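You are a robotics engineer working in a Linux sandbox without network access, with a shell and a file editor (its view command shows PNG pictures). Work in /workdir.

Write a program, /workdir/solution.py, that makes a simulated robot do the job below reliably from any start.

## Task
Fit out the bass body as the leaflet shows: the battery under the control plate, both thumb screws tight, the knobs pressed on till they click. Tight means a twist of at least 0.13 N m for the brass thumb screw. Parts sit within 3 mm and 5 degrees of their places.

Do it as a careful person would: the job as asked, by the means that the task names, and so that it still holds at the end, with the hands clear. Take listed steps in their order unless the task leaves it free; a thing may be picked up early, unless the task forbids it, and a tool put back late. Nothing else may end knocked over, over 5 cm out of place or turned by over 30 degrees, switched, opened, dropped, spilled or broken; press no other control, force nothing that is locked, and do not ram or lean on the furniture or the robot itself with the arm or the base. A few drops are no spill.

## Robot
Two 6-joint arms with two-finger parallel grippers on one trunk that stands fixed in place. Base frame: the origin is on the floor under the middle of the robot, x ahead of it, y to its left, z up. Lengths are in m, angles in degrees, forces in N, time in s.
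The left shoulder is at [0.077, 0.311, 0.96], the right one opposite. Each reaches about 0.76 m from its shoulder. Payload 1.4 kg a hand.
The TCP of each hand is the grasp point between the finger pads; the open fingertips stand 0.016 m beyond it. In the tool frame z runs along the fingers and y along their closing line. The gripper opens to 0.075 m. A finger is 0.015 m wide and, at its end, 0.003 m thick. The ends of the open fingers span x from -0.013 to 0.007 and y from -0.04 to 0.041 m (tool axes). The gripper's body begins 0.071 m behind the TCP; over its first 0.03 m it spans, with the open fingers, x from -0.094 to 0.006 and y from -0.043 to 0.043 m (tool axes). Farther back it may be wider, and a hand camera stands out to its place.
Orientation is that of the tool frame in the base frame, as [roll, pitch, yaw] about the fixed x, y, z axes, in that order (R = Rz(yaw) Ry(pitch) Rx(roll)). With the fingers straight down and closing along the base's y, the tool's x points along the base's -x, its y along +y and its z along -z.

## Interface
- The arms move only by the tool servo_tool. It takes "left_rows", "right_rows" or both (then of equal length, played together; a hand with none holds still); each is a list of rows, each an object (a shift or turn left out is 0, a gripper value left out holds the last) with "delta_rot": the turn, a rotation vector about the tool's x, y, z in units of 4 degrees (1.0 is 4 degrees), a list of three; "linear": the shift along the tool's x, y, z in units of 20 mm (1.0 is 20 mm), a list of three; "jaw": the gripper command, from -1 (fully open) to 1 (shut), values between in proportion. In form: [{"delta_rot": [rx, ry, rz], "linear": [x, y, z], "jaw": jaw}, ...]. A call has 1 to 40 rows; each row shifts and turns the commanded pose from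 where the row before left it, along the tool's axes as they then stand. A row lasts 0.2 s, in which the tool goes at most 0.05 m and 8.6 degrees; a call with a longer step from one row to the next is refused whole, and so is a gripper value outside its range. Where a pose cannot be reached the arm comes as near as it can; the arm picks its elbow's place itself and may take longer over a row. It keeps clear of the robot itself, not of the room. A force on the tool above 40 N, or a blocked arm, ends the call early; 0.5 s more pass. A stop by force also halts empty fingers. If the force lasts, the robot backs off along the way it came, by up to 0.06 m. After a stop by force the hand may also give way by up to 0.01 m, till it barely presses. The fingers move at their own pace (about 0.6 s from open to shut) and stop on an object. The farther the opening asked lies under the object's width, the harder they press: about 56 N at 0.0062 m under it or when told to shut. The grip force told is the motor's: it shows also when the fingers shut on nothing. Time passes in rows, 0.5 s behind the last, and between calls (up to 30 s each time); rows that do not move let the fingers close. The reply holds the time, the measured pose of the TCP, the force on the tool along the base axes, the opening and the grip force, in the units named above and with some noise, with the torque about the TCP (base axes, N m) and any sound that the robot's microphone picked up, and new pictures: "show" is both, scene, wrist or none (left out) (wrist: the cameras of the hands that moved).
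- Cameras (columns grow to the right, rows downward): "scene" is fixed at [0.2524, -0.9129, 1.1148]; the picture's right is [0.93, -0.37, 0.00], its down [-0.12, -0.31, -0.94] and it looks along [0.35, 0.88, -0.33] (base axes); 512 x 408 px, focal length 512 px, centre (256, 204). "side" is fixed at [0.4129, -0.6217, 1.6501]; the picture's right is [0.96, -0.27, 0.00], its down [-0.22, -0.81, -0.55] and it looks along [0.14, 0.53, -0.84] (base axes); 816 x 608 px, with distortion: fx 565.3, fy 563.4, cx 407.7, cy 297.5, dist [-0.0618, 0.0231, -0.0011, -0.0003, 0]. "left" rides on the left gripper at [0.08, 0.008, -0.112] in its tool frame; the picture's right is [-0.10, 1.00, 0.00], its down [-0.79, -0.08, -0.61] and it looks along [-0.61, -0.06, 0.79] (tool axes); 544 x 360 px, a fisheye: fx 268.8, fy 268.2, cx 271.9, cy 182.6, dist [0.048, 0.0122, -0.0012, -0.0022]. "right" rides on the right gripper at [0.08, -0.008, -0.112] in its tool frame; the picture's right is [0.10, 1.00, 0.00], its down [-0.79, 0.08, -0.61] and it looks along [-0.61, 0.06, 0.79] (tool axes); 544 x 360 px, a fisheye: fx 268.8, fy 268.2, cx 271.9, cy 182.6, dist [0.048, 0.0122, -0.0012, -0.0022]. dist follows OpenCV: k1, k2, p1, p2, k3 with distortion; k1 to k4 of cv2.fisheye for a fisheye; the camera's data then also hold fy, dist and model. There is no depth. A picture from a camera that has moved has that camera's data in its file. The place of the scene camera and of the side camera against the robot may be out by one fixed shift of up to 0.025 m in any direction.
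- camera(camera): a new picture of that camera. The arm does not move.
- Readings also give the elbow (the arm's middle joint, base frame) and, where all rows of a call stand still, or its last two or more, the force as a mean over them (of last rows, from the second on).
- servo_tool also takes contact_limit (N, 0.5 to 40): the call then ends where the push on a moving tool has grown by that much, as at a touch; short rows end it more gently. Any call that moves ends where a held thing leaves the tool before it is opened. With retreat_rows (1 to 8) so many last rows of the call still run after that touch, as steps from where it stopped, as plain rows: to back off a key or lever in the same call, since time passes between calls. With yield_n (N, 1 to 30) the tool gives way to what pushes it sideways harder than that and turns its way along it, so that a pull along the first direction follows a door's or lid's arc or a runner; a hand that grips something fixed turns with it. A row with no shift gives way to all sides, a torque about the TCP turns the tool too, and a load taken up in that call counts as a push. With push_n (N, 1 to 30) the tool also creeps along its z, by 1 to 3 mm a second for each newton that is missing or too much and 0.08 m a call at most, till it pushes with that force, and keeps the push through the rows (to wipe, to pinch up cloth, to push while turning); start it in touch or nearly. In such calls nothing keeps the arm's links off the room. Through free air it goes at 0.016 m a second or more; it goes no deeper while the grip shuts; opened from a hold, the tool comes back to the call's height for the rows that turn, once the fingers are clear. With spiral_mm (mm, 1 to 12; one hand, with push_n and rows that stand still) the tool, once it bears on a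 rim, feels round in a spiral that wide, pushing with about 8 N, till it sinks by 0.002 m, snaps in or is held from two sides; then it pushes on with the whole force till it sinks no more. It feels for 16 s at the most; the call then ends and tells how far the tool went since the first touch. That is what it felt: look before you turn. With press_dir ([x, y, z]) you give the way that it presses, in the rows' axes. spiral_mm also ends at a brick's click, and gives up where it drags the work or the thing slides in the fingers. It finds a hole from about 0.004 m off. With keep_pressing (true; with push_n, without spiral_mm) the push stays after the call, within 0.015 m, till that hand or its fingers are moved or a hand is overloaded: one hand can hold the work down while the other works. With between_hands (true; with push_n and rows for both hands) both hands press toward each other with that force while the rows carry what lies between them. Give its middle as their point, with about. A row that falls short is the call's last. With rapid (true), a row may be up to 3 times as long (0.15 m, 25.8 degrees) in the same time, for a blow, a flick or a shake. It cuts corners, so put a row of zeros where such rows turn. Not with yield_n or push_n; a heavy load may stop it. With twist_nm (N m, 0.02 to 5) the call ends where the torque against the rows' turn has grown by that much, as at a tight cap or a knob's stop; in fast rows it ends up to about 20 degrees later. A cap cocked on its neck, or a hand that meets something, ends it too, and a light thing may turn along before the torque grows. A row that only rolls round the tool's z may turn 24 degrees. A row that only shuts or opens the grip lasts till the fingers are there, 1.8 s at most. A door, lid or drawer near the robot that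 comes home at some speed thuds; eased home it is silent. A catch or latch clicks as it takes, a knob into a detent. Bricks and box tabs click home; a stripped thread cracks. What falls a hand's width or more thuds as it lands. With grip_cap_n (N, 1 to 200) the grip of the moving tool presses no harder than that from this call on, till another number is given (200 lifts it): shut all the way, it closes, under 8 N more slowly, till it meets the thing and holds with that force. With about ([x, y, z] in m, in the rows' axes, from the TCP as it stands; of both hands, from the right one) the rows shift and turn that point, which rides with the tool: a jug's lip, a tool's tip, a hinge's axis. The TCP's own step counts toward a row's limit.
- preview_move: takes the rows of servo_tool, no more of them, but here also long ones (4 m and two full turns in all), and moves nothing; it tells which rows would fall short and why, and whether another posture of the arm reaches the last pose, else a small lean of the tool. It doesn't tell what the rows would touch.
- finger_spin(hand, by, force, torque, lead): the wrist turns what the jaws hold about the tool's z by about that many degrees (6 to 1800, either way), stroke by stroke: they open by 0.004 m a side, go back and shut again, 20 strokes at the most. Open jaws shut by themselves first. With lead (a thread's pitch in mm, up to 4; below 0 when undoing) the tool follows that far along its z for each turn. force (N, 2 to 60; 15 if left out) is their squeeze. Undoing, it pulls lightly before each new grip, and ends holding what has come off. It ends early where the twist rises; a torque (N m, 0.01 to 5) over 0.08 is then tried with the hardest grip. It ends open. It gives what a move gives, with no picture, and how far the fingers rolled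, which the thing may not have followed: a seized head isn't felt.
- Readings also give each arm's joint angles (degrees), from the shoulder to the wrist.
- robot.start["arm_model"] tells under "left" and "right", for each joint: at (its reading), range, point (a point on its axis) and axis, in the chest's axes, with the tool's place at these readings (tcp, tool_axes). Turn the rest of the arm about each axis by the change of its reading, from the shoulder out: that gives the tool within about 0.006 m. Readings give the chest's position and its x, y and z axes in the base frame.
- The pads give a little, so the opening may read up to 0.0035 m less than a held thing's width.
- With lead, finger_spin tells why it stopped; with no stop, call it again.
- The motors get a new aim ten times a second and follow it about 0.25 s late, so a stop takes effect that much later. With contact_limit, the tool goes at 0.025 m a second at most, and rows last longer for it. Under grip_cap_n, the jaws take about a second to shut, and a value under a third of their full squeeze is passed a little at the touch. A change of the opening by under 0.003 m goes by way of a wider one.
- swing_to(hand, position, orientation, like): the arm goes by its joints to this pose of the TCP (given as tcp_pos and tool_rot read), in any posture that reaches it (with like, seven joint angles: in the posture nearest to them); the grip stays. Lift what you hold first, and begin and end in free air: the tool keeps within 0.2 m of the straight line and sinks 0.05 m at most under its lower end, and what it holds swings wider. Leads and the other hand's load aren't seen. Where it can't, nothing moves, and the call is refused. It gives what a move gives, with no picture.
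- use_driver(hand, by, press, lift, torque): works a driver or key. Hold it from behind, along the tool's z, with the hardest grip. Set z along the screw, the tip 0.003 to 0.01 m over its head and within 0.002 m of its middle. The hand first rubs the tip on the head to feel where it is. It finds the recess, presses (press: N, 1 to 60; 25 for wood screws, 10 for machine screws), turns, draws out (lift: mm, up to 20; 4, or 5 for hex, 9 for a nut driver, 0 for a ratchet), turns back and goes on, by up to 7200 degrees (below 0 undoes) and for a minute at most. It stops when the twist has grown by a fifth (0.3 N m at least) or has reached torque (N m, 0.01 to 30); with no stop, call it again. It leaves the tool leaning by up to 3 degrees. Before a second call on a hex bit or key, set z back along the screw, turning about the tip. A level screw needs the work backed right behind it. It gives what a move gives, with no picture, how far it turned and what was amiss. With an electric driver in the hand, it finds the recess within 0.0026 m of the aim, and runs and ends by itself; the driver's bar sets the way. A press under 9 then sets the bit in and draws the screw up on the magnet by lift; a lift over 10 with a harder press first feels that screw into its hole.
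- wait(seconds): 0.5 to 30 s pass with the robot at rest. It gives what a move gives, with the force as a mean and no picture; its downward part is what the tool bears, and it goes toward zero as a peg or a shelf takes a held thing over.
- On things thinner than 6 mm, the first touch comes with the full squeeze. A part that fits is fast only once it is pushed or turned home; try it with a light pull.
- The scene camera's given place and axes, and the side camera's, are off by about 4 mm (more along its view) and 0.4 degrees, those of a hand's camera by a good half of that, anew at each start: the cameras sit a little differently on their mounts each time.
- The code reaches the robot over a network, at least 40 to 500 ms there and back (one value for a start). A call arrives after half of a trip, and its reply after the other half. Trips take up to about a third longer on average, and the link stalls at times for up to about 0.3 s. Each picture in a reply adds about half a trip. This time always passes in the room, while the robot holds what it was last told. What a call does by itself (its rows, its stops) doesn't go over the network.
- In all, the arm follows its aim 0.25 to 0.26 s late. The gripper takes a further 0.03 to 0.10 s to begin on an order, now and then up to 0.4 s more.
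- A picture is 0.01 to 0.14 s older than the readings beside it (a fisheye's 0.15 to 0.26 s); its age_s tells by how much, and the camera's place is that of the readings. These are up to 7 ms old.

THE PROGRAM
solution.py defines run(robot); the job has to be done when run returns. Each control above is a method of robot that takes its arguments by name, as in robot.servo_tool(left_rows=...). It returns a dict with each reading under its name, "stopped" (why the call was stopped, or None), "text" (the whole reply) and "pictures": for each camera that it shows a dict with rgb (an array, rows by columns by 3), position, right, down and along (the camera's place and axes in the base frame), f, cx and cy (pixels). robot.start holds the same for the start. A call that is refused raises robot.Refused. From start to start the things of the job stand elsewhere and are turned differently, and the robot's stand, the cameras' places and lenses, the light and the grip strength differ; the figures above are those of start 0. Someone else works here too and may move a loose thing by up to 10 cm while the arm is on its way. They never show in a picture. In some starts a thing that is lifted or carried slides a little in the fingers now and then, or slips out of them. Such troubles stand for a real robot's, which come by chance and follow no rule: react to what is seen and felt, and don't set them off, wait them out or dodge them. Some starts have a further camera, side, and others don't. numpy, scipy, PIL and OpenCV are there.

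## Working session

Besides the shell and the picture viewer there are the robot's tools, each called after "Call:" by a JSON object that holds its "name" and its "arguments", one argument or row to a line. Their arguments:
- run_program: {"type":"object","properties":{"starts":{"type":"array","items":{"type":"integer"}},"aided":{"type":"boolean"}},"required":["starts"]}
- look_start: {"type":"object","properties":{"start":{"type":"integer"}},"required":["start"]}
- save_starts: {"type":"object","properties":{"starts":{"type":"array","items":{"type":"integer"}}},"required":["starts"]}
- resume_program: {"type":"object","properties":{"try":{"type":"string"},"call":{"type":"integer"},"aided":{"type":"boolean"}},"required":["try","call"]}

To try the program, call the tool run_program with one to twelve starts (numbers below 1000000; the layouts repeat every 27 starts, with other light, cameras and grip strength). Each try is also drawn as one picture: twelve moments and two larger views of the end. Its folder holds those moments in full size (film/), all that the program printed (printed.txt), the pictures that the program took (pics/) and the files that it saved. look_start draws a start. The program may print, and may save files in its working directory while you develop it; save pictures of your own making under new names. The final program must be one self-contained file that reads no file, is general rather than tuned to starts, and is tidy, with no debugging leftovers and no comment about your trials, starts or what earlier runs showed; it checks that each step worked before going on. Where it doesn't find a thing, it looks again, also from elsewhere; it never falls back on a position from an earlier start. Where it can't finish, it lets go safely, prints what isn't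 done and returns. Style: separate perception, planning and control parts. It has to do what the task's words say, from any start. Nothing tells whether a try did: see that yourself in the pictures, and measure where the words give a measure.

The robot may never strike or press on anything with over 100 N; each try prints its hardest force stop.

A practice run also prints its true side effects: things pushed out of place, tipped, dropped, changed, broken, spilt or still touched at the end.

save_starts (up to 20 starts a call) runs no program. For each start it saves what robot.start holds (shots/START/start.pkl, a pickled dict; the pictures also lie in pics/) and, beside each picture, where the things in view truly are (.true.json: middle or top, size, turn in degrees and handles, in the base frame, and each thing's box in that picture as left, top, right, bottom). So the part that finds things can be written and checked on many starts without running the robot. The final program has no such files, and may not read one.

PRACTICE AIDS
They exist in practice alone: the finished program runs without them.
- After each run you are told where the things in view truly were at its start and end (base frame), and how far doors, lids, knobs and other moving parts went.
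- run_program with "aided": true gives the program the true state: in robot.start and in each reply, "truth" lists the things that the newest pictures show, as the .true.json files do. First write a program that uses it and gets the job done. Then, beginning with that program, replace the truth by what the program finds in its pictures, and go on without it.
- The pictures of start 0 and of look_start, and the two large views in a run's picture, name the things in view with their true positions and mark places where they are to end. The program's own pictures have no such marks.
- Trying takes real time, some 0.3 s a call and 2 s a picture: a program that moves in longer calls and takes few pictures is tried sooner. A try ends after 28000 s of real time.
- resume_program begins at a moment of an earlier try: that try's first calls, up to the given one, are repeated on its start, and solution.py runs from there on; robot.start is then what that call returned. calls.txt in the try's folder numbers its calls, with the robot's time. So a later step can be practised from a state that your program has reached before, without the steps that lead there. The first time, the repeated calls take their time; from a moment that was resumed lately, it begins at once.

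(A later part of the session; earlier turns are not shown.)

```bash
cd /workdir && cat src/50_planning.py src/60_control.py
```

```text
# ======================================================================================================
# Planning
# ======================================================================================================

FINGERTIPS = MM * np.array([0.0, 0.0, 8.0])        # the point of the tool's frame that holds a part
PICK_SPARE, RELEASE_SPARE = 0.009, 0.006           # how much wider than the part the fingers must be able to open
SCREW_GAP, STROKE_LIFT, STROKE_STEP = 0.034, 0.014, 7


def hand_pose(point, heading, tilt):
    """The tool with its fingertips at a point, the fingers leaning from straight down toward a heading."""
    return shift(*point) @ turn(Z, heading) @ turn(Y, -tilt) @ FINGERS_DOWN @ shift(*-FINGERTIPS)


def raised(pose, height):
    return shift(z=height) @ pose


def turned_by(tool, part, degrees):
    """The tool's poses when it is turned about a part's z."""
    return part @ turn(Z, degrees) @ invert(part) @ tool


def outline_points(loops, spacing):
    return np.vstack([np.vstack([loop, trace(loop, spacing, 1)[:, :3]]) for loop in loops])


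def combinations(*ranges):
    return (grid.ravel() for grid in np.meshgrid(*ranges))


def lowest(costs):
    return np.unravel_index(np.argmin(costs), costs.shape)


class Hand:
    """Points on the outside of the gripper, its camera and the wrist, in the tool's frame."""
    BACK = MM * np.array([(7.5, 22, -51), (7.5, 6.5, -13), (7.5, 2.5, 13), (5, 2.5, 16), (-7, 2.5, 16),
                          (-22, 3, -7), (-50, 6, -48), (-87, 10, -63)])
    FINGERS = np.vstack(both_fingers(outline_points([BACK, BACK * (1, 0, 1)], 0.009), 0))
    HOUSING = outline_points([oblong(108, 96, z, -44) for z in (-68, -105)] + [oblong(70, 12, -122, 45)]
                             + [oblong(28, 48, -114, 86), oblong(40, 48, -137, 97)]
                             + [oblong(72, 72, z, -44) for z in (-150, -200, -250)], 0.02)
    POINTS = np.vstack([FINGERS, HOUSING])
    TIPS = np.flatnonzero(POINTS[:, 2] > -0.005)
    SPREAD = np.outer(np.repeat([0.5, -0.5, 0], [len(FINGERS) // 2] * 2 + [len(HOUSING)]), Y)

    @classmethod
    def points(cls, gaps):
        return cls.POINTS + np.multiply.outer(gaps, cls.SPREAD)


class Grasps:
    """The ways to hold a kind of part, each with a width and a cost.  poses[way, twin] is the tool's pose in the
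    part's frame; the twins of one way are alike by the part's symmetry.  A screw's shank is held from its end."""

    def __init__(self, kind):
        table = [(shift(*(MM * np.array(point))) @ turn(Z, heading + side) @ turn(Y, face)
                  @ hand_pose((kind.hold_height + higher) * MM * Z, 0, tilt),
                  width * MM, 0.15 * higher ** 2 + norm(np.array(point[:2])) / 15 + abs(tilt) / 60 + bool(face))
                 for point, heading, width in kind.holds for side in range(0, kind.period or 180, 180)
                 for face in range(0, 360 if kind.rests else 1, 90) for higher in (0, 2, 4)
                 for tilt in range(-42, 55, 6)]
        if kind is SCREW:
            table = [(pose, width, cost) for pose, width, cost in table if width > 0.01 or pose[2, 2] > 0.6]
        poses, self.widths, self.costs = (np.array(column) for column in zip(*table))
        self.poses = turn(Z, np.arange(0, 360, kind.period or 10)) @ poses[:, None]


GRASPS = {kind: Grasps(kind) for kind in KINDS}


@dataclass
class Transfer:
    """One hand takes a part by a grasp and brings it to a target pose: a seat, or a place to take it anew.
    In a pinch the part may turn as the fingers shut, and so be narrower than width."""
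    hand: str
    grasp: np.ndarray
    width: float
    target: np.ndarray
    seat: int = None
    pinch: bool = False


class Planner:
    """Chooses poses and routes for the hands among all that is known, but for one part."""

    REGRASP_COST, FAIR_COST, LEAST_CLEARANCE = 2.5, 5.0, 1.4 * MM

    def __init__(self, world, without=None):
        self.world = world
        self.heights = world.heights([part for part in world.parts if part is not without])
        self.tight, self.wide = cv2.dilate(self.heights, disc(1)), cv2.dilate(self.heights, disc(4))

    def clearance(self, points, heights):
        return (points[..., 2] - World.MAP.look_up(heights, points)).min(-1)

    def strain(self, hand, tools, gaps):
        """What each tool pose costs for being near a joint's end, an obstacle or a pose at which something went
        wrong; infinite where it can't be had."""
        model = self.world.models[hand]
        margins = model.margin(model.rough_joints(tools))
        costs = np.where(margins > 2, 3 * np.maximum(1 - margins / 20, 0) ** 2, np.inf)
        able = np.isfinite(costs)
        points = apply(tools[able], Hand.points(np.broadcast_to(gaps, able.shape)[able]))
        costs[able] += np.where(self.clearance(points, self.tight) < self.LEAST_CLEARANCE, np.inf,
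                                self.clearance(points, self.wide) < self.LEAST_CLEARANCE)
        for pose in self.world.mishaps:
            offsets = norm((tools - pose).swapaxes(-1, -2))
            costs += 2 * np.exp(-norm(offsets / (0.5, 0.5, 0.5, 0.06)) ** 2)
        return costs

    def opening(self, hand, tool, width):
        """A generous gap for the fingers around a part, as far as there is room."""
        gaps = np.minimum(width + np.array([0.024, 0.018, 0.013, PICK_SPARE, RELEASE_SPARE]), FULL_GAP)
        costs = self.strain(hand, np.tile(tool, (len(gaps), 1, 1)), gaps) + (0, 0.2, 0.6, 1.5, 3)
        return gaps[np.argmin(costs) if np.isfinite(costs.min()) else -1]

    def grasp_costs(self, kind, pose, spare):
        """For a part at a pose: the strain of each grasp, by hand, way and twin."""
        grasps = GRASPS[kind]
        return np.array([self.strain(hand, pose @ grasps.poses, grasps.widths[:, None] + spare) for hand in HANDS])

    def free_spots(self, kind):
        """Roomy points of bare, level ground at several distances from each arm and between the arms, and a map of
        the room there is at each cell."""
        on_body = np.abs(self.heights - BODY_TOP) < MM
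        near = World.MAP.mask([self.world.table_part(WORK_AREA)]) > 0
        level = cv2.morphologyEx(self.heights, cv2.MORPH_GRADIENT, disc(1)) < MM
        room = World.MAP.cell * cv2.distanceTransform(np.uint8(level & (self.world.bare & near | on_body)), cv2.DIST_L2, 5)
        merit = np.minimum(room, kind.radius + 0.035) - (room < 0.018)
        spans = [model.span(World.MAP.xy) for model in self.world.models.values()]
        merits = [merit - on_body - 0.7 * np.abs(span - wanted) - 0.02 * np.abs(World.MAP.xy[..., 1])
                  for span in spans for wanted in (0.3, 0.38, 0.46, 0.54, 0.6)]
        merits += [merit - 0.1 * sum(np.abs(span - wanted) for span in spans) for wanted in (0.4, 0.55)]
        cells = sorted({lowest(-merit) for merit in merits})
        return [np.r_[World.MAP.xy[cell], self.heights[cell]] for cell in cells], room

    def resting_places(self, kind, rests, step=20, whole_turn=False):
        spots, room = self.free_spots(kind)
        footprint = np.vstack([kind.corners * share for share in (0.3, 0.65, 1.0)])
        poses = [shift(*spot) @ pose for spot in spots for rest in rests 
                 for pose in kind.resting(rest, step, whole_turn)]
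        return [pose for pose in poses if World.MAP.look_up(room, apply(pose, footprint)).min() > 0.008]

    def transfer(self, part, seat):
        """The first transfer of the cheapest chain that brings a part to a seat, or None if there is no chain."""
        kind, grasps, targets = part.kind, GRASPS[part.kind], [self.world.seat_pose(part.kind, seat)]
        take = self.grasp_costs(kind, part.pose, PICK_SPARE)
        put = [2 * self.grasp_costs(kind, targets[0], RELEASE_SPARE).min(2)]
        if not np.isfinite(take.min() + put[0].min()):
            return None
        for rests, good_enough in (((), 0.7), ((UPRIGHT,), 12), (kind.rests, np.inf)):
            for place in self.resting_places(kind, rests):
                risk = 2 * (kind is SCREW and tilt_of(place) < 1) + (place[2, 3] > BODY_TOP)
                targets.append(place)
                put.append(self.grasp_costs(kind, place, PICK_SPARE).min(2) + risk)
            onward = self.chain_costs(np.array(put), grasps.costs)
            totals = take + onward.min(0)[..., None]
            self.cost = totals.min()
            if totals.min() < onward[0].min() + self.REGRASP_COST + good_enough:
                hand, way, twin = lowest(totals)
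                best = np.argmin(onward[:, hand, way])
                end_twin = np.argmin(self.grasp_costs(kind, targets[best], RELEASE_SPARE)[hand, way])
                target = targets[best] @ grasps.poses[way, end_twin] @ invert(grasps.poses[way, twin])
                return Transfer(HANDS[hand], grasps.poses[way, twin], grasps.widths[way], target, None if best else seat)
        return None

    def chain_costs(self, put, holding):
        """By target, hand and way: what it costs to put a part there and to bring it on to the first target."""
        onward = put + holding
        onward[1:] = np.inf
        for _ in range(4):
            again = self.REGRASP_COST + (put + onward.min(0)).min((1, 2), keepdims=True)
            onward[1:] = (put + holding + again)[1:]
        return onward

    def pinch(self, part, hand):
        """For a part that no grasp suits: a transfer to a handier place with the fingers askew, or None."""
        model, middle, top = self.world.models[hand], part.pieces[0].mean(0), part.pieces[0][:, 2].max()
        count, random, size = 80000, np.random.default_rng(len(self.world.mishaps)), part.kind.radius + 0.008
        headings, tilts, rolls = random.uniform((-90, -40, -45), (90, 70, 45), (count, 3)).T
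        tools = hand_pose(middle, model.bearing(middle) + headings, tilts) @ turn(Z, rolls)
        tools[:, :3, 3] += random.uniform((-size, -size, 0), (size, size, top - middle[2] + 0.003), (count, 3))
        tools = tools[model.margin(model.rough_joints(tools)) > 2]

        def depth(gap):
            points = apply(invert(part.pose) @ tools, Hand.points(gap)[Hand.TIPS])
            return np.minimum(points - part.kind.pieces[0].min(0), part.kind.pieces[0].max(0) - points).min(-1).max(-1)

        tools = tools[depth(0.0) > 3 * MM][:4000]
        gaps = np.arange(0.032, FULL_GAP, 0.007)
        costs = np.array([np.where(depth(gap) < -3.5 * MM, self.strain(hand, tools, gap), np.inf) for gap in gaps])
        costs += 0.03 / depth(0.0) + 6 * np.abs(tools[:, 2, 1]) + 30 * gaps[:, None]
        for _ in range(5 * np.isfinite(costs).any()):
            gap, best = lowest(costs)
            grasp = invert(part.pose) @ tools[best]
            place = self.place_for(hand, part, grasp, gaps[gap])
            if place is not None and np.isfinite(costs[gap, best]):
                return Transfer(hand, grasp, gaps[gap] - PICK_SPARE, place, pinch=True)
            costs[:, best] = np.inf
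        return None

    def place_for(self, hand, part, grasp, gap):
        """Where a hand can set down a part that it holds by a grasp, in the way that it lay before; or None."""
        rest = max((UPRIGHT, *part.kind.rests), key=lambda rest: rest[2] @ part.pose[2])
        places = np.reshape(self.resting_places(part.kind, [rest], 10, whole_turn=True), (-1, 4, 4))
        costs = self.strain(hand, places @ grasp, gap) + 3 * (places[:, 2, 3] > BODY_TOP)
        costs += 8 * np.abs(self.world.models[hand].span(places[:, :3, 3]) - 0.42)
        return places[np.argmin(costs)] if np.isfinite(costs).any() else None

    def stroke(self, hand, point):
        """The tool's poses through as long a clockwise stroke about an upright screw as the arm can make."""
        headings, strokes = self.world.models[hand].bearing(point) + np.arange(105, -106, -STROKE_STEP), []
        for tilt in range(-12, 55, 6):
            poses = hand_pose(point, headings, tilt)
            able = np.all([self.strain(hand, raised(poses, lift), SCREW_GAP) < 3 for lift in (0, STROKE_LIFT)], 0)
            runs = [list(run) for can, run in itertools.groupby(range(len(poses)), able.__getitem__) if can]
            strokes += [(STROKE_STEP * len(run) - 2 * abs(tilt), poses[run]) for run in runs if len(run) > 3]
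        return max(strokes, key=lambda stroke: stroke[0], default=(0, None))[1]

    def viewpoint(self, hand, point, distance, roll=0.0, tilt=-15.0):
        """A tool pose from which the camera has a point in the open upper half of its picture."""
        spot = self.world.mounts[hand][:3, 3] + distance * unit(np.array([-0.3, 0, 1])) - FINGERTIPS
        rolls, tilts = combinations(np.arange(-105, 106, 15), np.arange(-45, 66, 5))
        tools = hand_pose(point, self.world.models[hand].bearing(point) + rolls, tilts) @ shift(*-spot)
        costs = self.strain(hand, tools, FULL_GAP) + np.abs(rolls - roll) / 60 + np.abs(tilts - tilt) / 15
        costs += 100 * (self.clearance(apply(tools, Hand.points(FULL_GAP)), self.wide) < 0.02)
        return tools[np.argmin(costs)] if costs.min() < 100 else None

    def lifted(self, hand, pose, height):
        """A tool pose raised to a height, and leaning outward or inward as far as the joints need for that."""
        model, pose = self.world.models[hand], raised(pose, max(0.0, height - pose[2, 3]))
        axis = unit(np.cross(pose[:3, 3] - model.foot[:3, 3], Z))
        leans = np.array(sorted(range(-30, 41), key=abs))
        poses = nudge(pose, np.outer(np.radians(leans), np.r_[0, 0, 0, axis]))
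        return poses[np.argmax(np.minimum(model.margin(model.rough_joints(poses)), 4))]

    def route(self, hand, start, goal, load=()):
        """The two poses, over the start and over the goal, between which the joints can swing evenly."""
        model, points = self.world.models[hand], np.vstack([Hand.points(FULL_GAP), Hand.points(0.0), *load])
        heights = np.maximum(cv2.dilate(self.wide, disc(5)), TABLE + 0.028)
        for floor in np.arange(TABLE, 1.0, 0.01):
            ends = np.array([self.lifted(hand, pose, floor) for pose in (start, goal)])
            swing = model.true_pose(np.linspace(*model.within_limits(model.joints_for(ends)), 30))
            if self.clearance(apply(swing, points), heights).min() > 0.022:
                break
        return ends


# ======================================================================================================
# Control: moving an arm
# ======================================================================================================

class Setback(Exception):
    """A step didn't work out; it can be tried anew."""


def eased(count):
    """Shares of a way, one for each row, that start and end gently."""
    return 0.5 - 0.5 * np.cos(np.pi * np.arange(1, count + 1) / count)[:, None]


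def rows_between(first, second):
    """The rows that take the commanded pose from one pose to another."""
    distance, degrees = gap_between(first, second)
    shares = np.linspace(0, 1, 2 + int(max(distance / 0.048, degrees / 8.3)))
    poses = nudge(first, shares[:, None] * twist_between(first, second))
    return [{"linear": (step[:3, 3] / 0.02).tolist(),
             "delta_rot": (Rotation.from_matrix(step[:3, :3]).as_rotvec(degrees=True) / 4).tolist()}
            for step in invert(poses[:-1]) @ poses[1:]]


class Arm:
    """Moves one arm's tool to poses in the world.

    The soft joints come to rest off their aim, so the aim is kept beyond the goal by a twist, the trim."""

    def __init__(self, robot, world, hand):
        self.robot, self.world, self.hand, self.model = robot, world, hand, world.models[hand]
        self.joints, self.travelled, self.sounds = np.zeros(6), np.zeros(6), []
        self.part = self.hold = None        # the part between the fingers, and its pose in the tool's frame
        self.note(robot.start)
        self.take_aim()

    @property
    def pose(self):
        return self.model.true_pose(self.joints)

    @property
    def gap(self):
        return self.reply[f"{self.hand}_finger_gap"]

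    @property
    def load(self):
        return Part(self.part.kind, self.hold).pieces if self.part else []

    def note(self, reply):
        joints = self.model.read_joints(read_tool(reply, self.hand))
        self.travelled = self.travelled + np.abs(joints - self.joints)
        self.reply, self.joints = reply, joints
        self.sounds.append(str(reply.get("heard")))

    def take_aim(self):
        """Makes the commanded pose, which the robot doesn't report, the present one."""
        self.aim, self.trim = self.joints, np.zeros(6)
        if "commanded pose is now the measured one" not in self.reply["text"]:
            with contextlib.suppress(self.robot.Refused):
                self.note(self.robot.swing_to(hand=self.hand, position=self.reply[f"{self.hand}_tcp_pos"],
                                              orientation=self.reply[f"{self.hand}_tool_rot"]))

    def play(self, aims, gap=None, **options):
        """Commands these joint readings, one to a row.  Returns whether a twist that was asked for ended it."""
        poses = self.model.read_pose(np.vstack([self.aim, aims]))
        rows = [row for pair in zip(poses, poses[1:]) for row in rows_between(*pair)]
        if gap is not None:
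            rows[0]["jaw"] = float(1 - 2 * min(gap / FULL_GAP, 1))
        for first in range(0, len(rows), 40):
            self.note(self.robot.servo_tool(**{f"{self.hand}_rows": rows[first:first + 40]}, **options))
            stopped = self.reply["stopped"]
            if stopped or "out of reach" in self.reply["text"]:
                self.take_aim()
                if stopped and "torque grew" in stopped:
                    return True
                raise Setback(stopped or "the arm fell short of a pose")
        self.aim = aims[-1]
        return False

    def aims_for(self, poses):
        return self.model.within_limits(self.model.joints_for(poses))

    def line(self, start, goal, speed):
        """The aims along a straight line from an aim to a pose."""
        origin = self.model.true_pose(start)
        twist = twist_between(origin, goal)
        count = int(1.5 + max(norm(twist[:3]) / (0.2 * speed), norm(twist[3:]) / 0.07))
        return self.aims_for(nudge(origin, eased(count) * twist))

    def swing(self, start, goal):
        """The aims between two aims, with all joints turning evenly."""
        poses = self.model.read_pose(np.linspace(start, goal, 11))
        distance, degrees = 10 * np.max([gap_between(*pair) for pair in zip(poses, poses[1:])], 0)
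        return start + eased(int(1.5 + max(distance / 0.028, degrees / 4.8, 18 * np.sqrt(distance)))) * (goal - start)

    def travel(self, goal, gap=None):
        """Goes up, across over all obstacles, and down to a pose."""
        over_start, over_goal = Planner(self.world).route(self.hand, self.pose, goal, self.load)
        up = self.line(self.aim, over_start, 0.08)
        across = self.swing(up[-1], self.aims_for(over_goal))
        self.play(np.vstack([up, across, self.line(across[-1], goal, 0.06)]), gap)
        self.trim = np.clip(0.7 * twist_between(self.pose, goal), -0.01, 0.01)

    def move(self, goal, speed=0.04):
        """Goes straight to a pose, and returns the twist that is still missing."""
        self.play(self.line(self.aim, nudge(goal, self.trim), speed))
        return twist_between(self.pose, goal)

    def follow(self, poses, **options):
        return self.play(self.aims_for(shift(*self.trim[:3]) @ poses), **options)

    def descend(self, goal, height, tolerance, rounds=2):
        """Comes down to a pose from a height over it, and returns the twist that is still missing.  It goes by steps
        and trims the aim after each, since the joints' friction then keeps its sign."""
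        for again in range(rounds):
            if again:
                self.move(raised(goal, height + 6 * MM))
            for share in (0.7, 0.42, 0.2, 0.0):
                missing = self.move(raised(goal, share * height))
                if missing[2] < -8 * MM:
                    break
                if share:
                    self.trim = np.clip(self.trim + 0.7 * missing, -0.015, 0.015)
            missing = twist_between(self.pose, goal)
            if norm(missing[:2]) < tolerance and abs(missing[2]) < 1.5 * MM:
                break
        return missing

    def stay(self, gap=None, **options):
        self.play(np.tile(self.aim, (2, 1)), gap, **options)

    def look(self):
        self.stay(show="wrist")
        self.world.calibration.note_travel(self.hand, self.travelled)
        self.travelled = np.zeros(6)
        return self.world.take_in(self.hand, self.reply["pictures"][self.hand], self.joints, self.gap, self.load)
```

```bash
cd /workdir && cat dev/rec.py dev/trace.py dev/rp.py tt; cat dev/p1.py
```

```text
import pickle,time,os,json,sys,traceback
np.set_printoptions(suppress=True,precision=1,linewidth=200)
START=int(os.getcwd().split('start')[-1].split('/')[0].split('_')[0]) if 'start' in os.getcwd() else -1
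LIMIT=1500
class Rec:
    def __init__(s,r): s.r=r; s.start=r.start; s.Refused=r.Refused; s.f=open('log.pk','wb'); s.n=0; s.t0=time.time(); s.t=open('trace.txt','w'); s.dump('start',{},r.start)
    def dump(s,name,kw,rep):
        d=dict(rep); d['pictures']={h:dict(p,rgb=cv2.imencode('.png',np.asarray(p['rgb']))[1]) for h,p in (rep.get('pictures') or {}).items() if h in HANDS}
        pickle.dump((name,kw,d),s.f); s.f.flush()
    def __getattr__(s,name):
        def call(**kw):
            if time.time()-s.t0>LIMIT or os.path.exists('/workdir/STOP'): raise RuntimeError('dev time limit')
            rep=getattr(s.r,name)(**kw); s.n+=1; s.dump(name,kw,rep)
            odd={k:v for k,v in rep.items() if v is not None and not any(k.endswith(e) for e in('time','tcp_pos','tool_rot','wrist_force','wrist_torque','finger_gap','grip_force','joint angles','elbow','chest position','chest axes','text','pictures','truth','mean force','z of','heard0','stops so far'))}
            if odd: say('   !',name,odd)
            return rep
        return call
def say(*a): print(REC.n,*a,file=REC.t,flush=True)
def record(robot):
    global REC; REC=Rec(robot); return REC
def mmdeg(t): return np.r_[t[:3]*1000,np.degrees(t[3:])]
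cv2.setNumThreads(1)
NAME={'saddle':SADDLE,'cream':CREAM_PICKUP,'long':LONG_PICKUP,'rest':THUMB_REST,'battery':BATTERY,'plate':PLATE,'screw':SCREW,'knob':KNOB}
SHORT={v:k for k,v in NAME.items()}; CUR={}
_print=print
def print(*a,**k):
    if not k: say('PRINT',*a)
    if k or 'fitted' not in str(a[0]) or 'All' in str(a[0]): _print(*a,**k)
def after(owner,name):
    def deco(f):
        old=getattr(owner,name) if owner else globals()[name]
        def new(*a,**k):
            r=old(*a,**k)
            try: f(r,*a,**k)
            except Exception: say('TRACEERR',traceback.format_exc()[-300:])
            return r
        setattr(owner,name,new) if owner else globals().__setitem__(name,new)
    return deco
def before(owner,name):
    def deco(f):
        old=getattr(owner,name)
        def new(*a,**k): f(*a,**k); return old(*a,**k)
        setattr(owner,name,new)
    return deco
def true(kind,pose):
    a=CUR.get('arm'); T=(a.reply.get('truth') or []) if a else []; W=CUR['W']
    for t in T:
        if 'body' in t['name']: CUR['body']=t['centre']
    c=[t for t in T if SHORT[kind] in t['name']]
    if not c or 'body' not in CUR: return ''
    off=(apply(W.body.pose,BODY_MIDDLE)-CUR['body'])*(1,1,0); t=min(c,key=lambda t:norm(t['centre']+off-pose[:3,3]))
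    return 'TRUE %s yaw%+d tilt%d z%.3f'%((t['centre']+off-pose[:3,3])*1000,wrap(t['yaw']-yaw_of(pose),kind.period or 360),t['tilt'],t['centre'][2])
def pdesc(p): return '%s(%d,%d,%d y%d t%d s%.2f)'%(SHORT[p.kind],*(p.pose[:3,3]*1000),yaw_of(p.pose),tilt_of(p.pose),p.score)
def tdesc(a,T): J=a.model.rough_joints(T); return 'r%.2f t%d j6:%d m%d'%(a.model.span(T[:3,3]),round((180-tilt_of(T))*np.sign(-T[2,0])),J[5],a.model.margin(J))
@after(Calibration,'update')
def _(r,*a,**k): CUR['sup']=' '.join('%d/%d'%x[::-1] for x in r.values())
@after(Arm,'look')
def _(v,a):
    CUR['arm']=a; CUR['W']=W=a.world; say('look',a.hand[0],CUR.get('sup'))
    with open('views.pk','ab') as f: pickle.dump(dict(n=REC.n,hand=a.hand,pose=v.pose,state=W.calibration.state.copy(),root=np.float32(W.calibration.root),found=[x.found for x in W.calibration.fixtures],parts=[(SHORT[p.kind],p.pose,p.score,p.seat) for p in W.parts],held=a.part and (SHORT[a.part.kind],a.hold),tool=a.pose,bare=np.packbits(W.bare),mishaps=W.mishaps),f)
@after(Job,'survey')
def _(r,j,h): say('SURVEY',h,r,j.world.body.place*(1000,1000,1),j.world.trays[h].place*(1000,1000,1),*map(pdesc,[p for p in j.world.parts if p.kind.side==h]))
@before(Job,'inspect')
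def _(j,p): say('== inspect',pdesc(p))
@after(Job,'inspect')
def _(r,j,p): say('found',pdesc(r),true(r.kind,r.pose))
@before(Worker,'pick')
def _(a,p,t): say('PICK',SHORT[p.kind],a.hand[0],'seat',t.seat,'pinch'*t.pinch,'w%d'%(t.width*1000),tdesc(a,p.pose@t.grasp),'>',tdesc(a,t.target@t.grasp),apply(t.grasp,FINGERTIPS)*1000,t.target[:3,3]*1000)
@after(Worker,'pick')
def _(r,a,p,t): say('gripped %.1f'%(a.gap*1000),a.reply[a.hand+'_grip_force'])
@before(World,'confirm')
def _(W,p,v): CUR['pose']=p.pose
@after(World,'confirm')
def _(r,W,p,v): say('confirm',r,np.round(likeness(p.kind,p.pose,v),2).tolist(),mmdeg(twist_between(CUR['pose'],p.pose)),true(p.kind,p.pose))
@after(Arm,'descend')
def _(r,a,*x,**k): say(' descend',-mmdeg(r)[:3],'trim',mmdeg(a.trim)[:3])
@after(Arm,'move')
def _(r,a,goal,speed=.04):
    if speed<.03: say(' push',-mmdeg(r)[:3],a.reply[a.hand+'_wrist_force'],'gap%.1f'%(a.gap*1000))
@after(Arm,'follow')
def _(r,a,p,**k):
    if k: say(' stroke',r,len(p),k,'gap%.1f'%(a.gap*1000),a.reply[a.hand+'_wrist_torque'][2],a.reply[a.hand+'_grip_force'])
@after(None,'better_fit')
def _(r,kind,pose,views,usual,unusual,margin=0):
    f=[fit_part(kind,pose,views,x) for x in (usual,unusual)]
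    say(' seatfit' if margin else ' fit',SHORT[kind],'STRAYED'*int(r[1]),*['%.2f/%.2f %s'%(*likeness(kind,x,views[-1])[::-1],mmdeg(twist_between(pose,x))) for x in f],true(kind,r[0]))
@after(World,'sight_plate')
def _(r,W,v):
    for p in W.seated(PLATE): say(' plate',mmdeg(twist_between(W.seat_pose(PLATE,0),p.pose))[[0,1,5]],np.round(likeness(PLATE,p.pose,v),2).tolist())
_run=run
def run(robot):
    robot=record(robot); t0=time.time()
    try: _run(robot)
    except Exception: say('CRASH',traceback.format_exc()); _print(traceback.format_exc()[-500:])
    _print(REC.n,'calls, cpu %d s, wall %d s'%(time.process_time(),time.time()-t0))
"replay helpers: Run(run,start).view(call) -> (W, view, record)"
from fing import *; import sys,os
cv2.setNumThreads(1)
NAME={'saddle':SADDLE,'cream':CREAM_PICKUP,'long':LONG_PICKUP,'rest':THUMB_REST,'battery':BATTERY,'plate':PLATE,'screw':SCREW,'knob':KNOB}
def mmdeg(t): return np.r_[t[:3]*1000,np.degrees(t[3:])]
def stream(f):
    f=open(f,'rb')
    while True:
        p=f.tell()
        try: yield p,pickle.load(f)
        except Exception: return
class Run:
    def __init__(s,run,n):
        s.d=f'/workdir/runs/{run}_start{n}/'; s.n=n
        if not os.path.exists(s.d+'idx.pk'): pickle.dump([p for p,_ in stream(s.d+'log.pk')],open(s.d+'idx.pk','wb'))
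        s.idx=pickle.load(open(s.d+'idx.pk','rb')); s.f=open(s.d+'log.pk','rb'); s.V={r['n']:r for _,r in stream(s.d+'views.pk')}; s.W=World(s.call(0)[2])
    def call(s,k):
        s.f.seek(s.idx[k]); c=pickle.load(s.f)
        for p in c[2]['pictures'].values(): p['rgb']=cv2.imdecode(p['rgb'],1)
        return c
    def view(s,k):
        while k not in s.V: k-=1
        r=dict(s.V[k]); W=s.W; h=r['hand']; rep=r['rep']=s.call(k)[2]; W.calibration.state[:]=r['state']; W.calibration.root=np.float64(r['root'])
        for f,x in zip(W.calibration.fixtures,r['found']): f.found=x
        W.parts=[Part(NAME[a],b,c,d) for a,b,c,d in r['parts']]; W.bare=np.unpackbits(r['bare']).reshape(W.MAP.shape)>0; W.mishaps=r['mishaps']
        r['joints']=W.models[h].read_joints(read_tool(rep,h)); W.calibration.update=lambda *a:None
        v=W.take_in(h,rep['pictures'][h],r['joints'],rep[h+'_finger_gap']); del W.calibration.update
        return W,v,r
def label(im,s): return cv2.putText(np.ascontiguousarray(im),str(s),(3,14),0,.45,(0,255,255),1)
def show(v,things=(),centre=None,half=60,size=300,g=.7,mask=True):
    im=255*(v.rgb/255)**g
    if mask: im=im*(.75+.25*v.clear[...,None])
    if centre is None: k=size/544; o=np.zeros(2); im=cv2.resize(np.uint8(im),None,fx=k,fy=k,interpolation=cv2.INTER_CUBIC)
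    else:
        o=np.round(v.project(centre))-half; k=size/(2*half); im=cv2.resize(cv2.getRectSubPix(np.uint8(im),(2*half,2*half),tuple(o+half-.5)),(size,size),interpolation=cv2.INTER_CUBIC)
    for i,t in enumerate(things):
        P=t if isinstance(t,np.ndarray) else np.vstack(part_lines(t[0],t[1],v.eye))
        col=t[2] if not isinstance(t,np.ndarray) and len(t)>2 else (0,255,0)
        for u in (v.project(P[:,:3])-o+.5)*k-.5: cv2.circle(im,tuple(np.int32(u*16)),12,col,-1,cv2.LINE_AA,4)
    return im
if __name__=='__main__':   # rp.py RUN full|held start:call,call
    ims=[]
    for a in sys.argv[3:]:
        n,c=a.split(':'); R=Run(sys.argv[1],n)
        for k in map(int,c.split(',')):
            W,v,r=R.view(k); T=[(p.kind,p.pose) for p in W.parts]+[carry_contour(f.pose,f.contour(apply(invert(f.pose),v.eye))) for f in W.calibration.fixtures if f.found]
            if r['held']: T.append((NAME[r['held'][0]],r['tool']@r['held'][1],(255,0,255)))
            ims.append(label(show(v,T,size=640)[:360] if sys.argv[2]=='full' else show(v,T,apply(r['tool'],(0,0,.02)),80,440),f'{n}:{r["n"]}'))
    wr('a',grid(ims,3 if sys.argv[2]=='full' else 4))
#!/bin/bash
# tt RUN START [grep pattern] : compact trace
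sed -E "s/\"(left|right) joints allow[^]]*\](, )?//; s/'stops so far': '[^']*'//; s/array//; s/  */ /g; s/\[ /[/g" /workdir/runs/$1_start$2/trace.txt | grep -v '{}$' | grep -E "${3:-.}" | cut -c1-${W:-260} | head -c ${N:-6000}
NAME={'saddle':SADDLE,'cream':CREAM_PICKUP,'long':LONG_PICKUP,'rest':THUMB_REST,'battery':BATTERY,'plate':PLATE,'screw':SCREW,'knob':KNOB}
def run(robot):
    robot=record(robot); W=World(robot.start); A={h:Arm(robot,W,h) for h in HANDS}
    sys.path.insert(0,'/workdir'); from tr import truth
    TR=truth(START); W.body.place[:2]=(.4,0)
    def park(h): A[h].travel(hand_pose((.3,.5 if h=='left' else -.5,.93),40 if h=='left' else -40,10),Planner(W),FULL_GAP)
    def look(a,tag):
        v=a.look(); say('look',tag,' '.join('%d/%d'%x[::-1] for x in (W.support or {}).values())); return v
    for h in HANDS: park(h)
    h=SIDE[START]; a=A[h]; s=1 if h=='left' else -1
    for p,d,roll,tilt in (((.45,0),.33,0,0),((.42,0),.25,-50*s,0),((.5,.15*s),.25,40*s,20),((.5,.3*s),.33,0,-15),((.35,.3*s),.26,60*s,-20),((.6,.3*s),.25,-30*s,25)):
        T=Planner(W).viewpoint(h,np.r_[p,.74],d,roll,tilt); a.travel(T,Planner(W)); look(a,'survey')
    b=[t for t in TR if 'body' in t['name']][0]; off=apply(W.body.pose,[.119,-.005,0])-b['centre']; off[2]=0; say('off',off*1000)
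    for t in TR:
        for k in NAME:
            if k in t['name']: W.parts.append(Part(NAME[k],level_pose(*(t['centre']+off),t['yaw'])))
    def true(kind,near):
        c=[t for t in a.reply.get('truth') or [] if any(k in t['name'] and NAME[k] is kind for k in NAME)]
        if c: t=min(c,key=lambda t:norm(t['centre']+off-near[:3,3])); return (t['centre']+off-near[:3,3])*1000,round(float(wrap(t['yaw']-yaw_of(near),180)),1),t['tilt']
    for kind in (KINDS[:3] if h=='left' else KINDS[3:]):
        for seat in range(len(kind.seats)):
            for part in sorted([p for p in W.parts if p.kind is kind and p.seat is None],key=lambda p:abs(p.pose[0,3]-.4)):
                P=Planner(W,part); tr=P.transfer(part,W.seat_pose(kind,seat))
                if tr: break
            if not tr: say('NO PLAN',kind.name); continue
            say('==',kind.name,seat)
            a.travel(Planner(W).viewpoint(h,part.pose[:3,3],.2),Planner(W),FULL_GAP); v0=look(a,'view')
            part.pose,_,on=fit_part(kind,part.pose,[v0],leeway(3,.5,.5,3)); say('fit',on.mean().round(2),true(kind,part.pose))
            tr=P.transfer(part,W.seat_pose(kind,seat)) or tr
            a.travel(raised(part.pose@tr.grasp,.03),Planner(W)); v=look(a,'pre')
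            part.pose,_,on=fit_part(kind,part.pose,[v0,v],leeway(1.5,.5,.5,2)); say('fit',on.mean().round(2),true(kind,part.pose),'tilt',180-tilt_of(tr.grasp).round(),tr.grasp[:3,3]*1000)
            G=part.pose@tr.grasp
            a.stay(1,tr.width+PICK_SPARE); a.settle(raised(G,.02),MM,5*MM,2); a.settle(G,.8*MM,.8*MM); e=mmdeg(twist_between(G,a.pose))
            a.stay(2,0); say('grasp',e,'gap',a.gap*1000,a.reply[h+'_grip_force'])
            W.parts.remove(part); H=invert(a.pose)@part.pose; H[1,3]=invert(tr.grasp)[1,3]; a.load=[apply(H,p) for p in kind.pieces]
            def inhand(H,tag):
                v=look(a,tag); T=a.pose; f=np.array([np.r_[unit(np.cross(T[:3,1],Z))*1.2*MM,0,0,0],np.r_[T[:3,1]*.7*MM,0,0,0],np.r_[Z*.6*MM,0,0,0],np.r_[0,0,0,T[:3,1]*.012],np.r_[0,0,0,Z*.012]])
                Q,_,on=fit_part(kind,T@H,[v],f); H2=invert(T)@Q; say('inhand',mmdeg(twist_between(H,H2)),'%d/%d'%(on.sum(),len(on)),true(kind,Q)); return H2
            H=inhand(H,'closed')
            rel=invert(W.body.pose)@tr.target
            goal=lambda z:raised(W.body.pose@rel@invert(H),z*MM)
            a.travel(goal(kind.entry+14),P); H=inhand(H,'hover')
            a.settle(goal(kind.entry+3),.4*MM,1.5*MM); H=inhand(H,'low')
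            err=lambda:mmdeg(twist_between(goal(0),a.pose))
            for k in range(4):
                a.settle(goal(kind.entry+2.5),.4*MM,1.5*MM); say('above',err(),'trim',mmdeg(a.trim))
                for z in (kind.entry/2,0,-5,-12): a.move(goal(z),.02); say(' push',z,err(),a.reply[h+'_wrist_force'])
                if err()[2]<kind.entry*.6: break
                a.move(goal(kind.entry+12))
            if kind is KNOB:
                for z in (-25,-40,-55): a.move(goal(z),.03); say(' push',z,err(),a.reply[h+'_wrist_force'])
            H=inhand(H,'pushed'); z=err()[2]
            a.move(goal(z+2)); a.stay(2,tr.width+RELEASE_SPARE); say('open',err()); a.load=()
            if kind is SCREW:
                a.note(robot.finger_spin(hand=h,by=1800,force=20,torque=.2,lead=.7)); say('spun',err()); a.take_aim()
            a.move(raised(a.pose,.05)); part.seat=seat; part.pose=W.seat_pose(kind,seat); W.parts.append(part)
            v=look(a,'after'); Q,_,on=fit_part(kind,part.pose,[v],leeway(1,3,2,2)); say('RESULT',kind.name,mmdeg(twist_between(part.pose,Q)),on.mean().round(2),true(kind,part.pose))
    park(h)
SIDE={2:'right',10:'right',21:'right',12:'left',16:'left',25:'left'}
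```

```bash
cd /workdir && for s in 10 12 25; do echo "--- $s"; N=2500 W=140 ./tt 013 $s 'SURVEY|PICK|PRINT' | cut -c1-150 | awk 'NR<=14'; done
```

```text
--- 10
17 SURVEY right True [379.4 -8.4 -0.8] [431.4 -298.7 -0.4] rest(496,-320,732 y74 t0 s0.85) plate(498,-248,741 y0 t2 s0.87) screw(361,-312,73
32 SURVEY left True [383.6 -8.8 -0.9] [439.7 275.4 -0.5] saddle(664,186,727 y115 t0 s0.88) cream(491,264,736 y157 t0 s0.95) saddle(392,228,7
36 PICK saddle l seat 0 w22 r0.61 t42 j6:-28 m24 > r0.42 t42 j6:35 m54 [0. 0. 7.4] [318.1 -36. 772.5]
192 PRINT saddle: it doesn't go into its seat
205 PICK saddle l seat None w22 r0.63 t49 j6:-25 m27 > r0.30 t54 j6:-65 m27 [0. 0. 7.4] [360. 292. 732.5]
227 PICK saddle l seat 0 w15 r0.30 t0 j6:31 m58 > r0.42 t0 j6:-48 m34 [0. 0. 7.4] [318.7 -35.8 772.5]
399 PRINT saddle: it doesn't go into its seat
412 PICK saddle l seat 0 w22 r0.38 t0 j6:6 m46 > r0.42 t0 j6:33 m34 [0. 0. 7.4] [317.9 -36.1 772.5]
578 PRINT saddle: it doesn't go into its seat
591 PICK saddle l seat 0 w15 r0.38 t12 j6:-27 m65 > r0.42 t12 j6:-52 m47 [0. 0. 7.4] [317.9 -36.1 772.5]
757 PRINT saddle: it doesn't go into its seat
770 PICK saddle l seat 0 w22 r0.38 t18 j6:51 m65 > r0.42 t18 j6:35 m57 [0. 0. 7.4] [317.7 -36.2 772.5]
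941 PRINT saddle: it doesn't go into its seat
954 PICK saddle l seat None w22 r0.38 t0 j6:43 m49 > r0.30 t0 j6:-47 m56 [0. 0. 7.4] [360. 292. 732.5]
--- 12
17 SURVEY right True [387.1 45.3 -2.1] [444. -246.3 -0. ] screw(424,-246,734 y0 t0 s0.70) battery(629,-183,728 y-93 t0 s0.99) plate(559,-246
32 SURVEY left True [385.6 48.4 -1.9] [440. 331.4 0.3] saddle(417,281,732 y48 t0 s0.90) saddle(377,293,732 y64 t0 s0.95) cream(272,366,731 y
36 PICK saddle l seat 0 w22 r0.61 t42 j6:-8 m38 > r0.38 t42 j6:45 m46 [0. 0. 7.4] [319.9 22.2 772.5]
207 PRINT saddle: it doesn't go into its seat
220 PICK saddle l seat 0 w15 r0.38 t0 j6:-13 m48 > r0.38 t0 j6:-41 m42 [0. 0. 7.4] [320.4 22.5 772.5]
376 PRINT saddle: it doesn't go into its seat
389 PICK saddle l seat 0 w22 r0.38 t0 j6:-58 m52 > r0.38 t0 j6:39 m43 [0. 0. 7.4] [319.9 22. 772.5]
551 PRINT saddle: it doesn't go into its seat
565 PICK saddle l seat 0 w22 r0.38 t-24 j6:-49 m30 > r0.38 t-24 j6:31 m13 [0. 0. 9.4] [319.9 22.1 772.5]
742 PRINT saddle: it doesn't go into its seat
756 PICK saddle l seat 0 w15 r0.38 t-18 j6:18 m21 > r0.38 t-18 j6:-36 m21 [0. 0. 9.4] [320. 22. 772.5]
932 PRINT saddle: it doesn't go into its seat
945 PICK saddle l seat 0 w22 r0.38 t18 j6:-64 m53 > r0.38 t18 j6:43 m63 [0. 0. 7.4] [319.9 21.9 772.5]
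1058 PRINT saddle: stopped in row 5 (left hand): the force on the tool passed its limit at 40 N (the readings are from after the stop); the 
--- 25
17 SURVEY right True [435. 13.8 -0.8] [499.8 -300.5 -0.4] battery(535,-255,733 y-90 t0 s1.07) knob(378,-295,734 y0 t0 s0.76) plate(781,-409,
32 SURVEY left True [431.8 19.1 -0.3] [497.6 279.4 0.3] long(442,248,737 y65 t0 s0.96) saddle(521,343,732 y91 t0 s0.79) saddle(595,410,727 y
36 PICK saddle l seat 0 w22 r0.54 t18 j6:-11 m18 > r0.43 t18 j6:45 m54 [0. 0. 7.4] [366.7 -8.8 772.5]
192 PRINT saddle: it doesn't go into its seat
206 PICK saddle l seat 0 w15 r0.46 t0 j6:-82 m35 > r0.44 t0 j6:-39 m32 [0. 0. 7.4] [367. -8.4 772.5]
382 PRINT saddle: it doesn't go into its seat
395 PICK saddle l seat 0 w22 r0.43 t-12 j6:-52 m31 > r0.44 t-12 j6:39 m15 [0. 0. 7.4] [366.3 -8.9 772.5]
592 PRINT saddle: it doesn't go into its seat
605 PICK saddle l seat 0 w15 r0.46 t36 j6:16 m62 > r0.43 t36 j6:-45 m63 [0. 0. 9.4] [366.3 -9.2 772.5]
771 PRINT saddle: it doesn't go into its seat
784 PICK saddle l seat 0 w22 r0.46 t42 j6:-80 m37 > r0.43 t42 j6:46 m52 [0. 0. 7.4] [366.3 -9.2 772.5]
941 PRINT saddle: it doesn't go into its seat
954 PICK saddle l seat None w22 r0.46 t36 j6:84 m33 > r0.62 t36 j6:4 m19 [0. 0. 7.4] [494. -150. 727.5]
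973 PICK saddle r seat 0 w22 r0.46 t0 j6:64 m34 > r0.42 t0 j6:-41 m33 [0. 0. 7.4] [366.4 -9.1 772.5]
```

```bash
cd /workdir && grep -n "PICK cream" runs/013_start12/trace.txt | head -3; L=$(grep -n "PICK cream" runs/013_start12/trace.txt | head -1 | cut -d: -f1); sed -n "$L,+60p" runs/013_start12/trace.txt | sed -E 's/  */ /g' | cut -c1-220
```

```text
651:1477 PICK cream l seat 0  w55 r0.39 t18 j6:67 m50 > r0.53 t18 j6:-30 m27 [ 0.   0.  10.8] [509.5  23.2 762. ]
728:1661 PICK cream l seat 0  w28 r0.44 t18 j6:10 m65 > r0.53 t18 j6:58 m18 [ 0.   0.  10.8] [509.5  23.  762. ]
805:1864 PICK cream l seat 0  w55 r0.44 t48 j6:9 m45 > r0.52 t48 j6:-28 m64 [ 0.  -0.  10.8] [509.6  22.9 762. ]
1477 PICK cream l seat 0 w55 r0.39 t18 j6:67 m50 > r0.53 t18 j6:-30 m27 [ 0. 0. 10.8] [509.5 23.2 762. ]
1479 look l 0/0 114/125 0/0
1479 confirm True [1.0, 1.06] [ 0. -0.4 -0.3 0.1 0.1 0.1] TRUE [2. 1. 0.3] yaw+0 tilt0 z0.737
1483 descend [-0.8 -0.5 -1. ] trim [-1.3 -1.8 -3.3]
1485 gripped 54.1 50.8
1487 look l 52/53 29/35 26/54
1487 fit cream STRAYED 0.99/0.67 [ 1. -0.3 0.6 0. 0.3 -0.3] 1.10/0.67 [ 0.5 -0.2 1.1 0.1 3.5 -0.2] TRUE [ 0.8 -0.2 0.8] yaw+0 tilt0 z0.798
1496 descend [-0.6 -0.6 1.2] trim [ 1.4 -1.7 0.1]
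1497 push [ 0.3 -0.6 7.7] [1.9, -1.7, 2.2] gap54.1
1499 look l 54/57 27/31 28/51
1499 fit cream 1.02/0.67 [ 0.1 -0. -0. 0. 0. -0.1] 1.05/0.68 [ 1. -0.3 -0.9 -0.2 -5.2 -0.2] TRUE [0.4 0.4 0.5] yaw+0 tilt3 z0.789
1508 descend [-0.4 0.6 0.4] trim [ 2.2 -0.2 0.6]
1509 push [-0.1 0.1 7. ] [-1.0, 0.0, 2.2] gap54.1
1511 look l 55/56 30/31 26/43
1511 fit cream 0.98/0.67 [ 0.1 -0.1 -0.1 -0. -0.1 -0. ] 1.05/0.68 [ 0.9 -0.2 -0.8 -0.2 -5.4 -0.1] TRUE [ 0.5 -0.3 0.5] yaw+0 tilt3 z0.792
1520 descend [ 0.1 -0. 0.5] trim [ 2.9 -1. -0.7]
1521 push [ 1.8 -0.9 15.7] [-2.0, 1.8, 5.1] gap54.1
1523 look l 53/55 27/31 25/43
1523 fit cream 1.03/0.67 [ 0. 0. 0.1 0. 0. -0.1] 1.05/0.68 [ 1. -0.3 -0.9 -0.1 -5.5 -0.2] TRUE [ 0.6 -0. 0.8] yaw+0 tilt3 z0.788
1532 descend [ 0.3 -0.2 0.3] trim [ 0.9 -0.3 0.1]
1533 push [ 1.9 -0.6 15.6] [-6.8, 3.9, 4.0] gap54.1
1535 look l 56/57 32/33 25/40
1535 fit cream 1.04/0.67 [ 0.1 -0. 0.1 0. 0. -0.1] 1.04/0.68 [ 0.9 -0.2 -0.8 -0.1 -5.3 -0.1] TRUE [ 0.2 -0.1 0.6] yaw+0 tilt3 z0.788
1544 descend [0.1 1.2 0.3] trim [ 0.7 -2. -0.2]
1545 push [ 0.7 -1.5 7.1] [2.0, -0.9, 2.9] gap54.1
1547 look l 53/58 28/35 26/42
1547 fit cream 1.00/0.67 [ 0.2 -0. -0. 0. 0. -0.1] 1.03/0.68 [ 1. -0.3 -0.9 -0.1 -5.1 -0.2] TRUE [0.4 0.3 0.5] yaw+0 tilt3 z0.790
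1556 descend [ 0.9 -0.5 2.4] trim [ 1. -0.7 -0.3]
1557 push [ 1.6 0. 15.6] [-0.1, 0.7, 6.6] gap54.1
1559 look l 54/54 27/31 29/42
1559 fit cream 1.00/0.67 [ 0.1 -0.1 -0.1 -0. -0. -0. ] 1.02/0.68 [ 0.9 -0.2 -0.8 -0.2 -5.2 -0.2] TRUE [1. 0.2 1.1] yaw+0 tilt3 z0.792
1568 descend [-0.3 -1.6 3.6] trim [ 3.3 -0.8 2.3]
1569 push [ 1.4 -3.1 16.1] [6.6, -4.1, 4.3] gap54.1
1571 look l 54/55 29/32 26/42
1571 fit cream 0.99/0.67 [ 0.1 -0. -0.1 0. 0. -0. ] 1.04/0.68 [ 0.9 -0.2 -0.8 -0.1 -5.3 -0.1] TRUE [0.3 0.1 0.5] yaw+0 tilt3 z0.793
1575 descend [ 0.4 0.3 -0.4] trim [-0.3 -1.1 -2. ]
1576 push [ 0.2 -0.3 7.4] [6.3, -3.6, 2.9] gap54.1
1578 look l 52/56 29/34 29/41
1578 fit cream 1.03/0.67 [ 0.1 -0. 0. 0. 0.1 -0. ] 1.04/0.68 [ 1. -0.3 -0.9 -0.1 -5.4 -0.1] TRUE [0.5 0.6 0.8] yaw+0 tilt3 z0.789
1582 descend [-0.3 0.5 1.4] trim [ 1.7 -1.2 -0. ]
1583 push [ 1.3 -1.2 16. ] [-2.7, 2.1, 4.6] gap54.1
1585 look l 55/55 27/30 24/42
1585 fit cream 1.02/0.67 [ 0.2 -0. -0.1 0. 0. -0. ] 1.04/0.68 [ 1. -0.2 -0.9 -0.1 -4.4 -0.1] TRUE [ 1. -0.3 0.7] yaw+0 tilt3 z0.789
1589 descend [-0.6 0.2 1. ] trim [ 1. -2. 5.4]
1590 push [ 1.2 -1.3 8.6] [-2.0, -0.4, 0.5] gap54.1
1592 look l 55/57 34/35 31/44
1592 fit cream 0.98/0.67 [ 0.2 -0.1 -0.1 -0. -0.1 -0.1] 1.05/0.68 [ 1. -0.3 -0.9 -0.1 -5.1 -0.1] TRUE [0.3 0. 0.6] yaw+0 tilt3 z0.796
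1596 descend [-0.1 -0.4 0.3] trim [ 0.3 -1.6 -1.5]
1597 push [ 0.9 -0.2 15.9] [-2.1, 2.6, 5.1] gap54.1
1599 look l 54/55 28/31 27/41
1599 fit cream 1.04/0.67 [ 0.1 -0. 0. 0. 0. -0.1] 1.05/0.68 [ 0.9 -0.2 -0.8 -0.1 -5.2 -0.2] TRUE [ 1.3 -0.3 0.3] yaw+0 tilt3 z0.788
1608 descend [ 0. 0.5 -0.8] trim [ 1.3 -0.9 -2.1]
1609 push [ 0.3 -1. 6.8] [-0.5, -0.5, 3.4] gap54.1
1611 look l 56/57 26/31 30/43
1611 fit cream 1.04/0.67 [ 0.1 -0. 0. 0. 0. -0.1] 1.06/0.68 [ 1. -0.3 -0.9 -0.2 -5.4 -0.1] TRUE [ 0.6 -0.2 0.2] yaw+0 tilt3 z0.788
1620 descend [ 0.8 0.7 -0.4] trim [ 1.2 -0. -1. ]
1621 push [ 1.1 -1. 7. ] [-2.4, 2.9, 3.4] gap54.1
1623 look l 55/57 31/34 26/42
1623 fit cream 1.01/0.67 [ 0.1 -0. -0. 0. 0. -0.1] 1.03/0.68 [ 1. -0.2 -0.9 -0.1 -5.3 -0.1] TRUE [ 0.6 -0.3 0.6] yaw+0 tilt3 z0.789
1627 descend [0.3 0.2 0.6] trim [ 1. -1.4 -0. ]
1628 push [ 1.2 -0.7 16.3] [4.1, -2.7, 5.0] gap54.1
```

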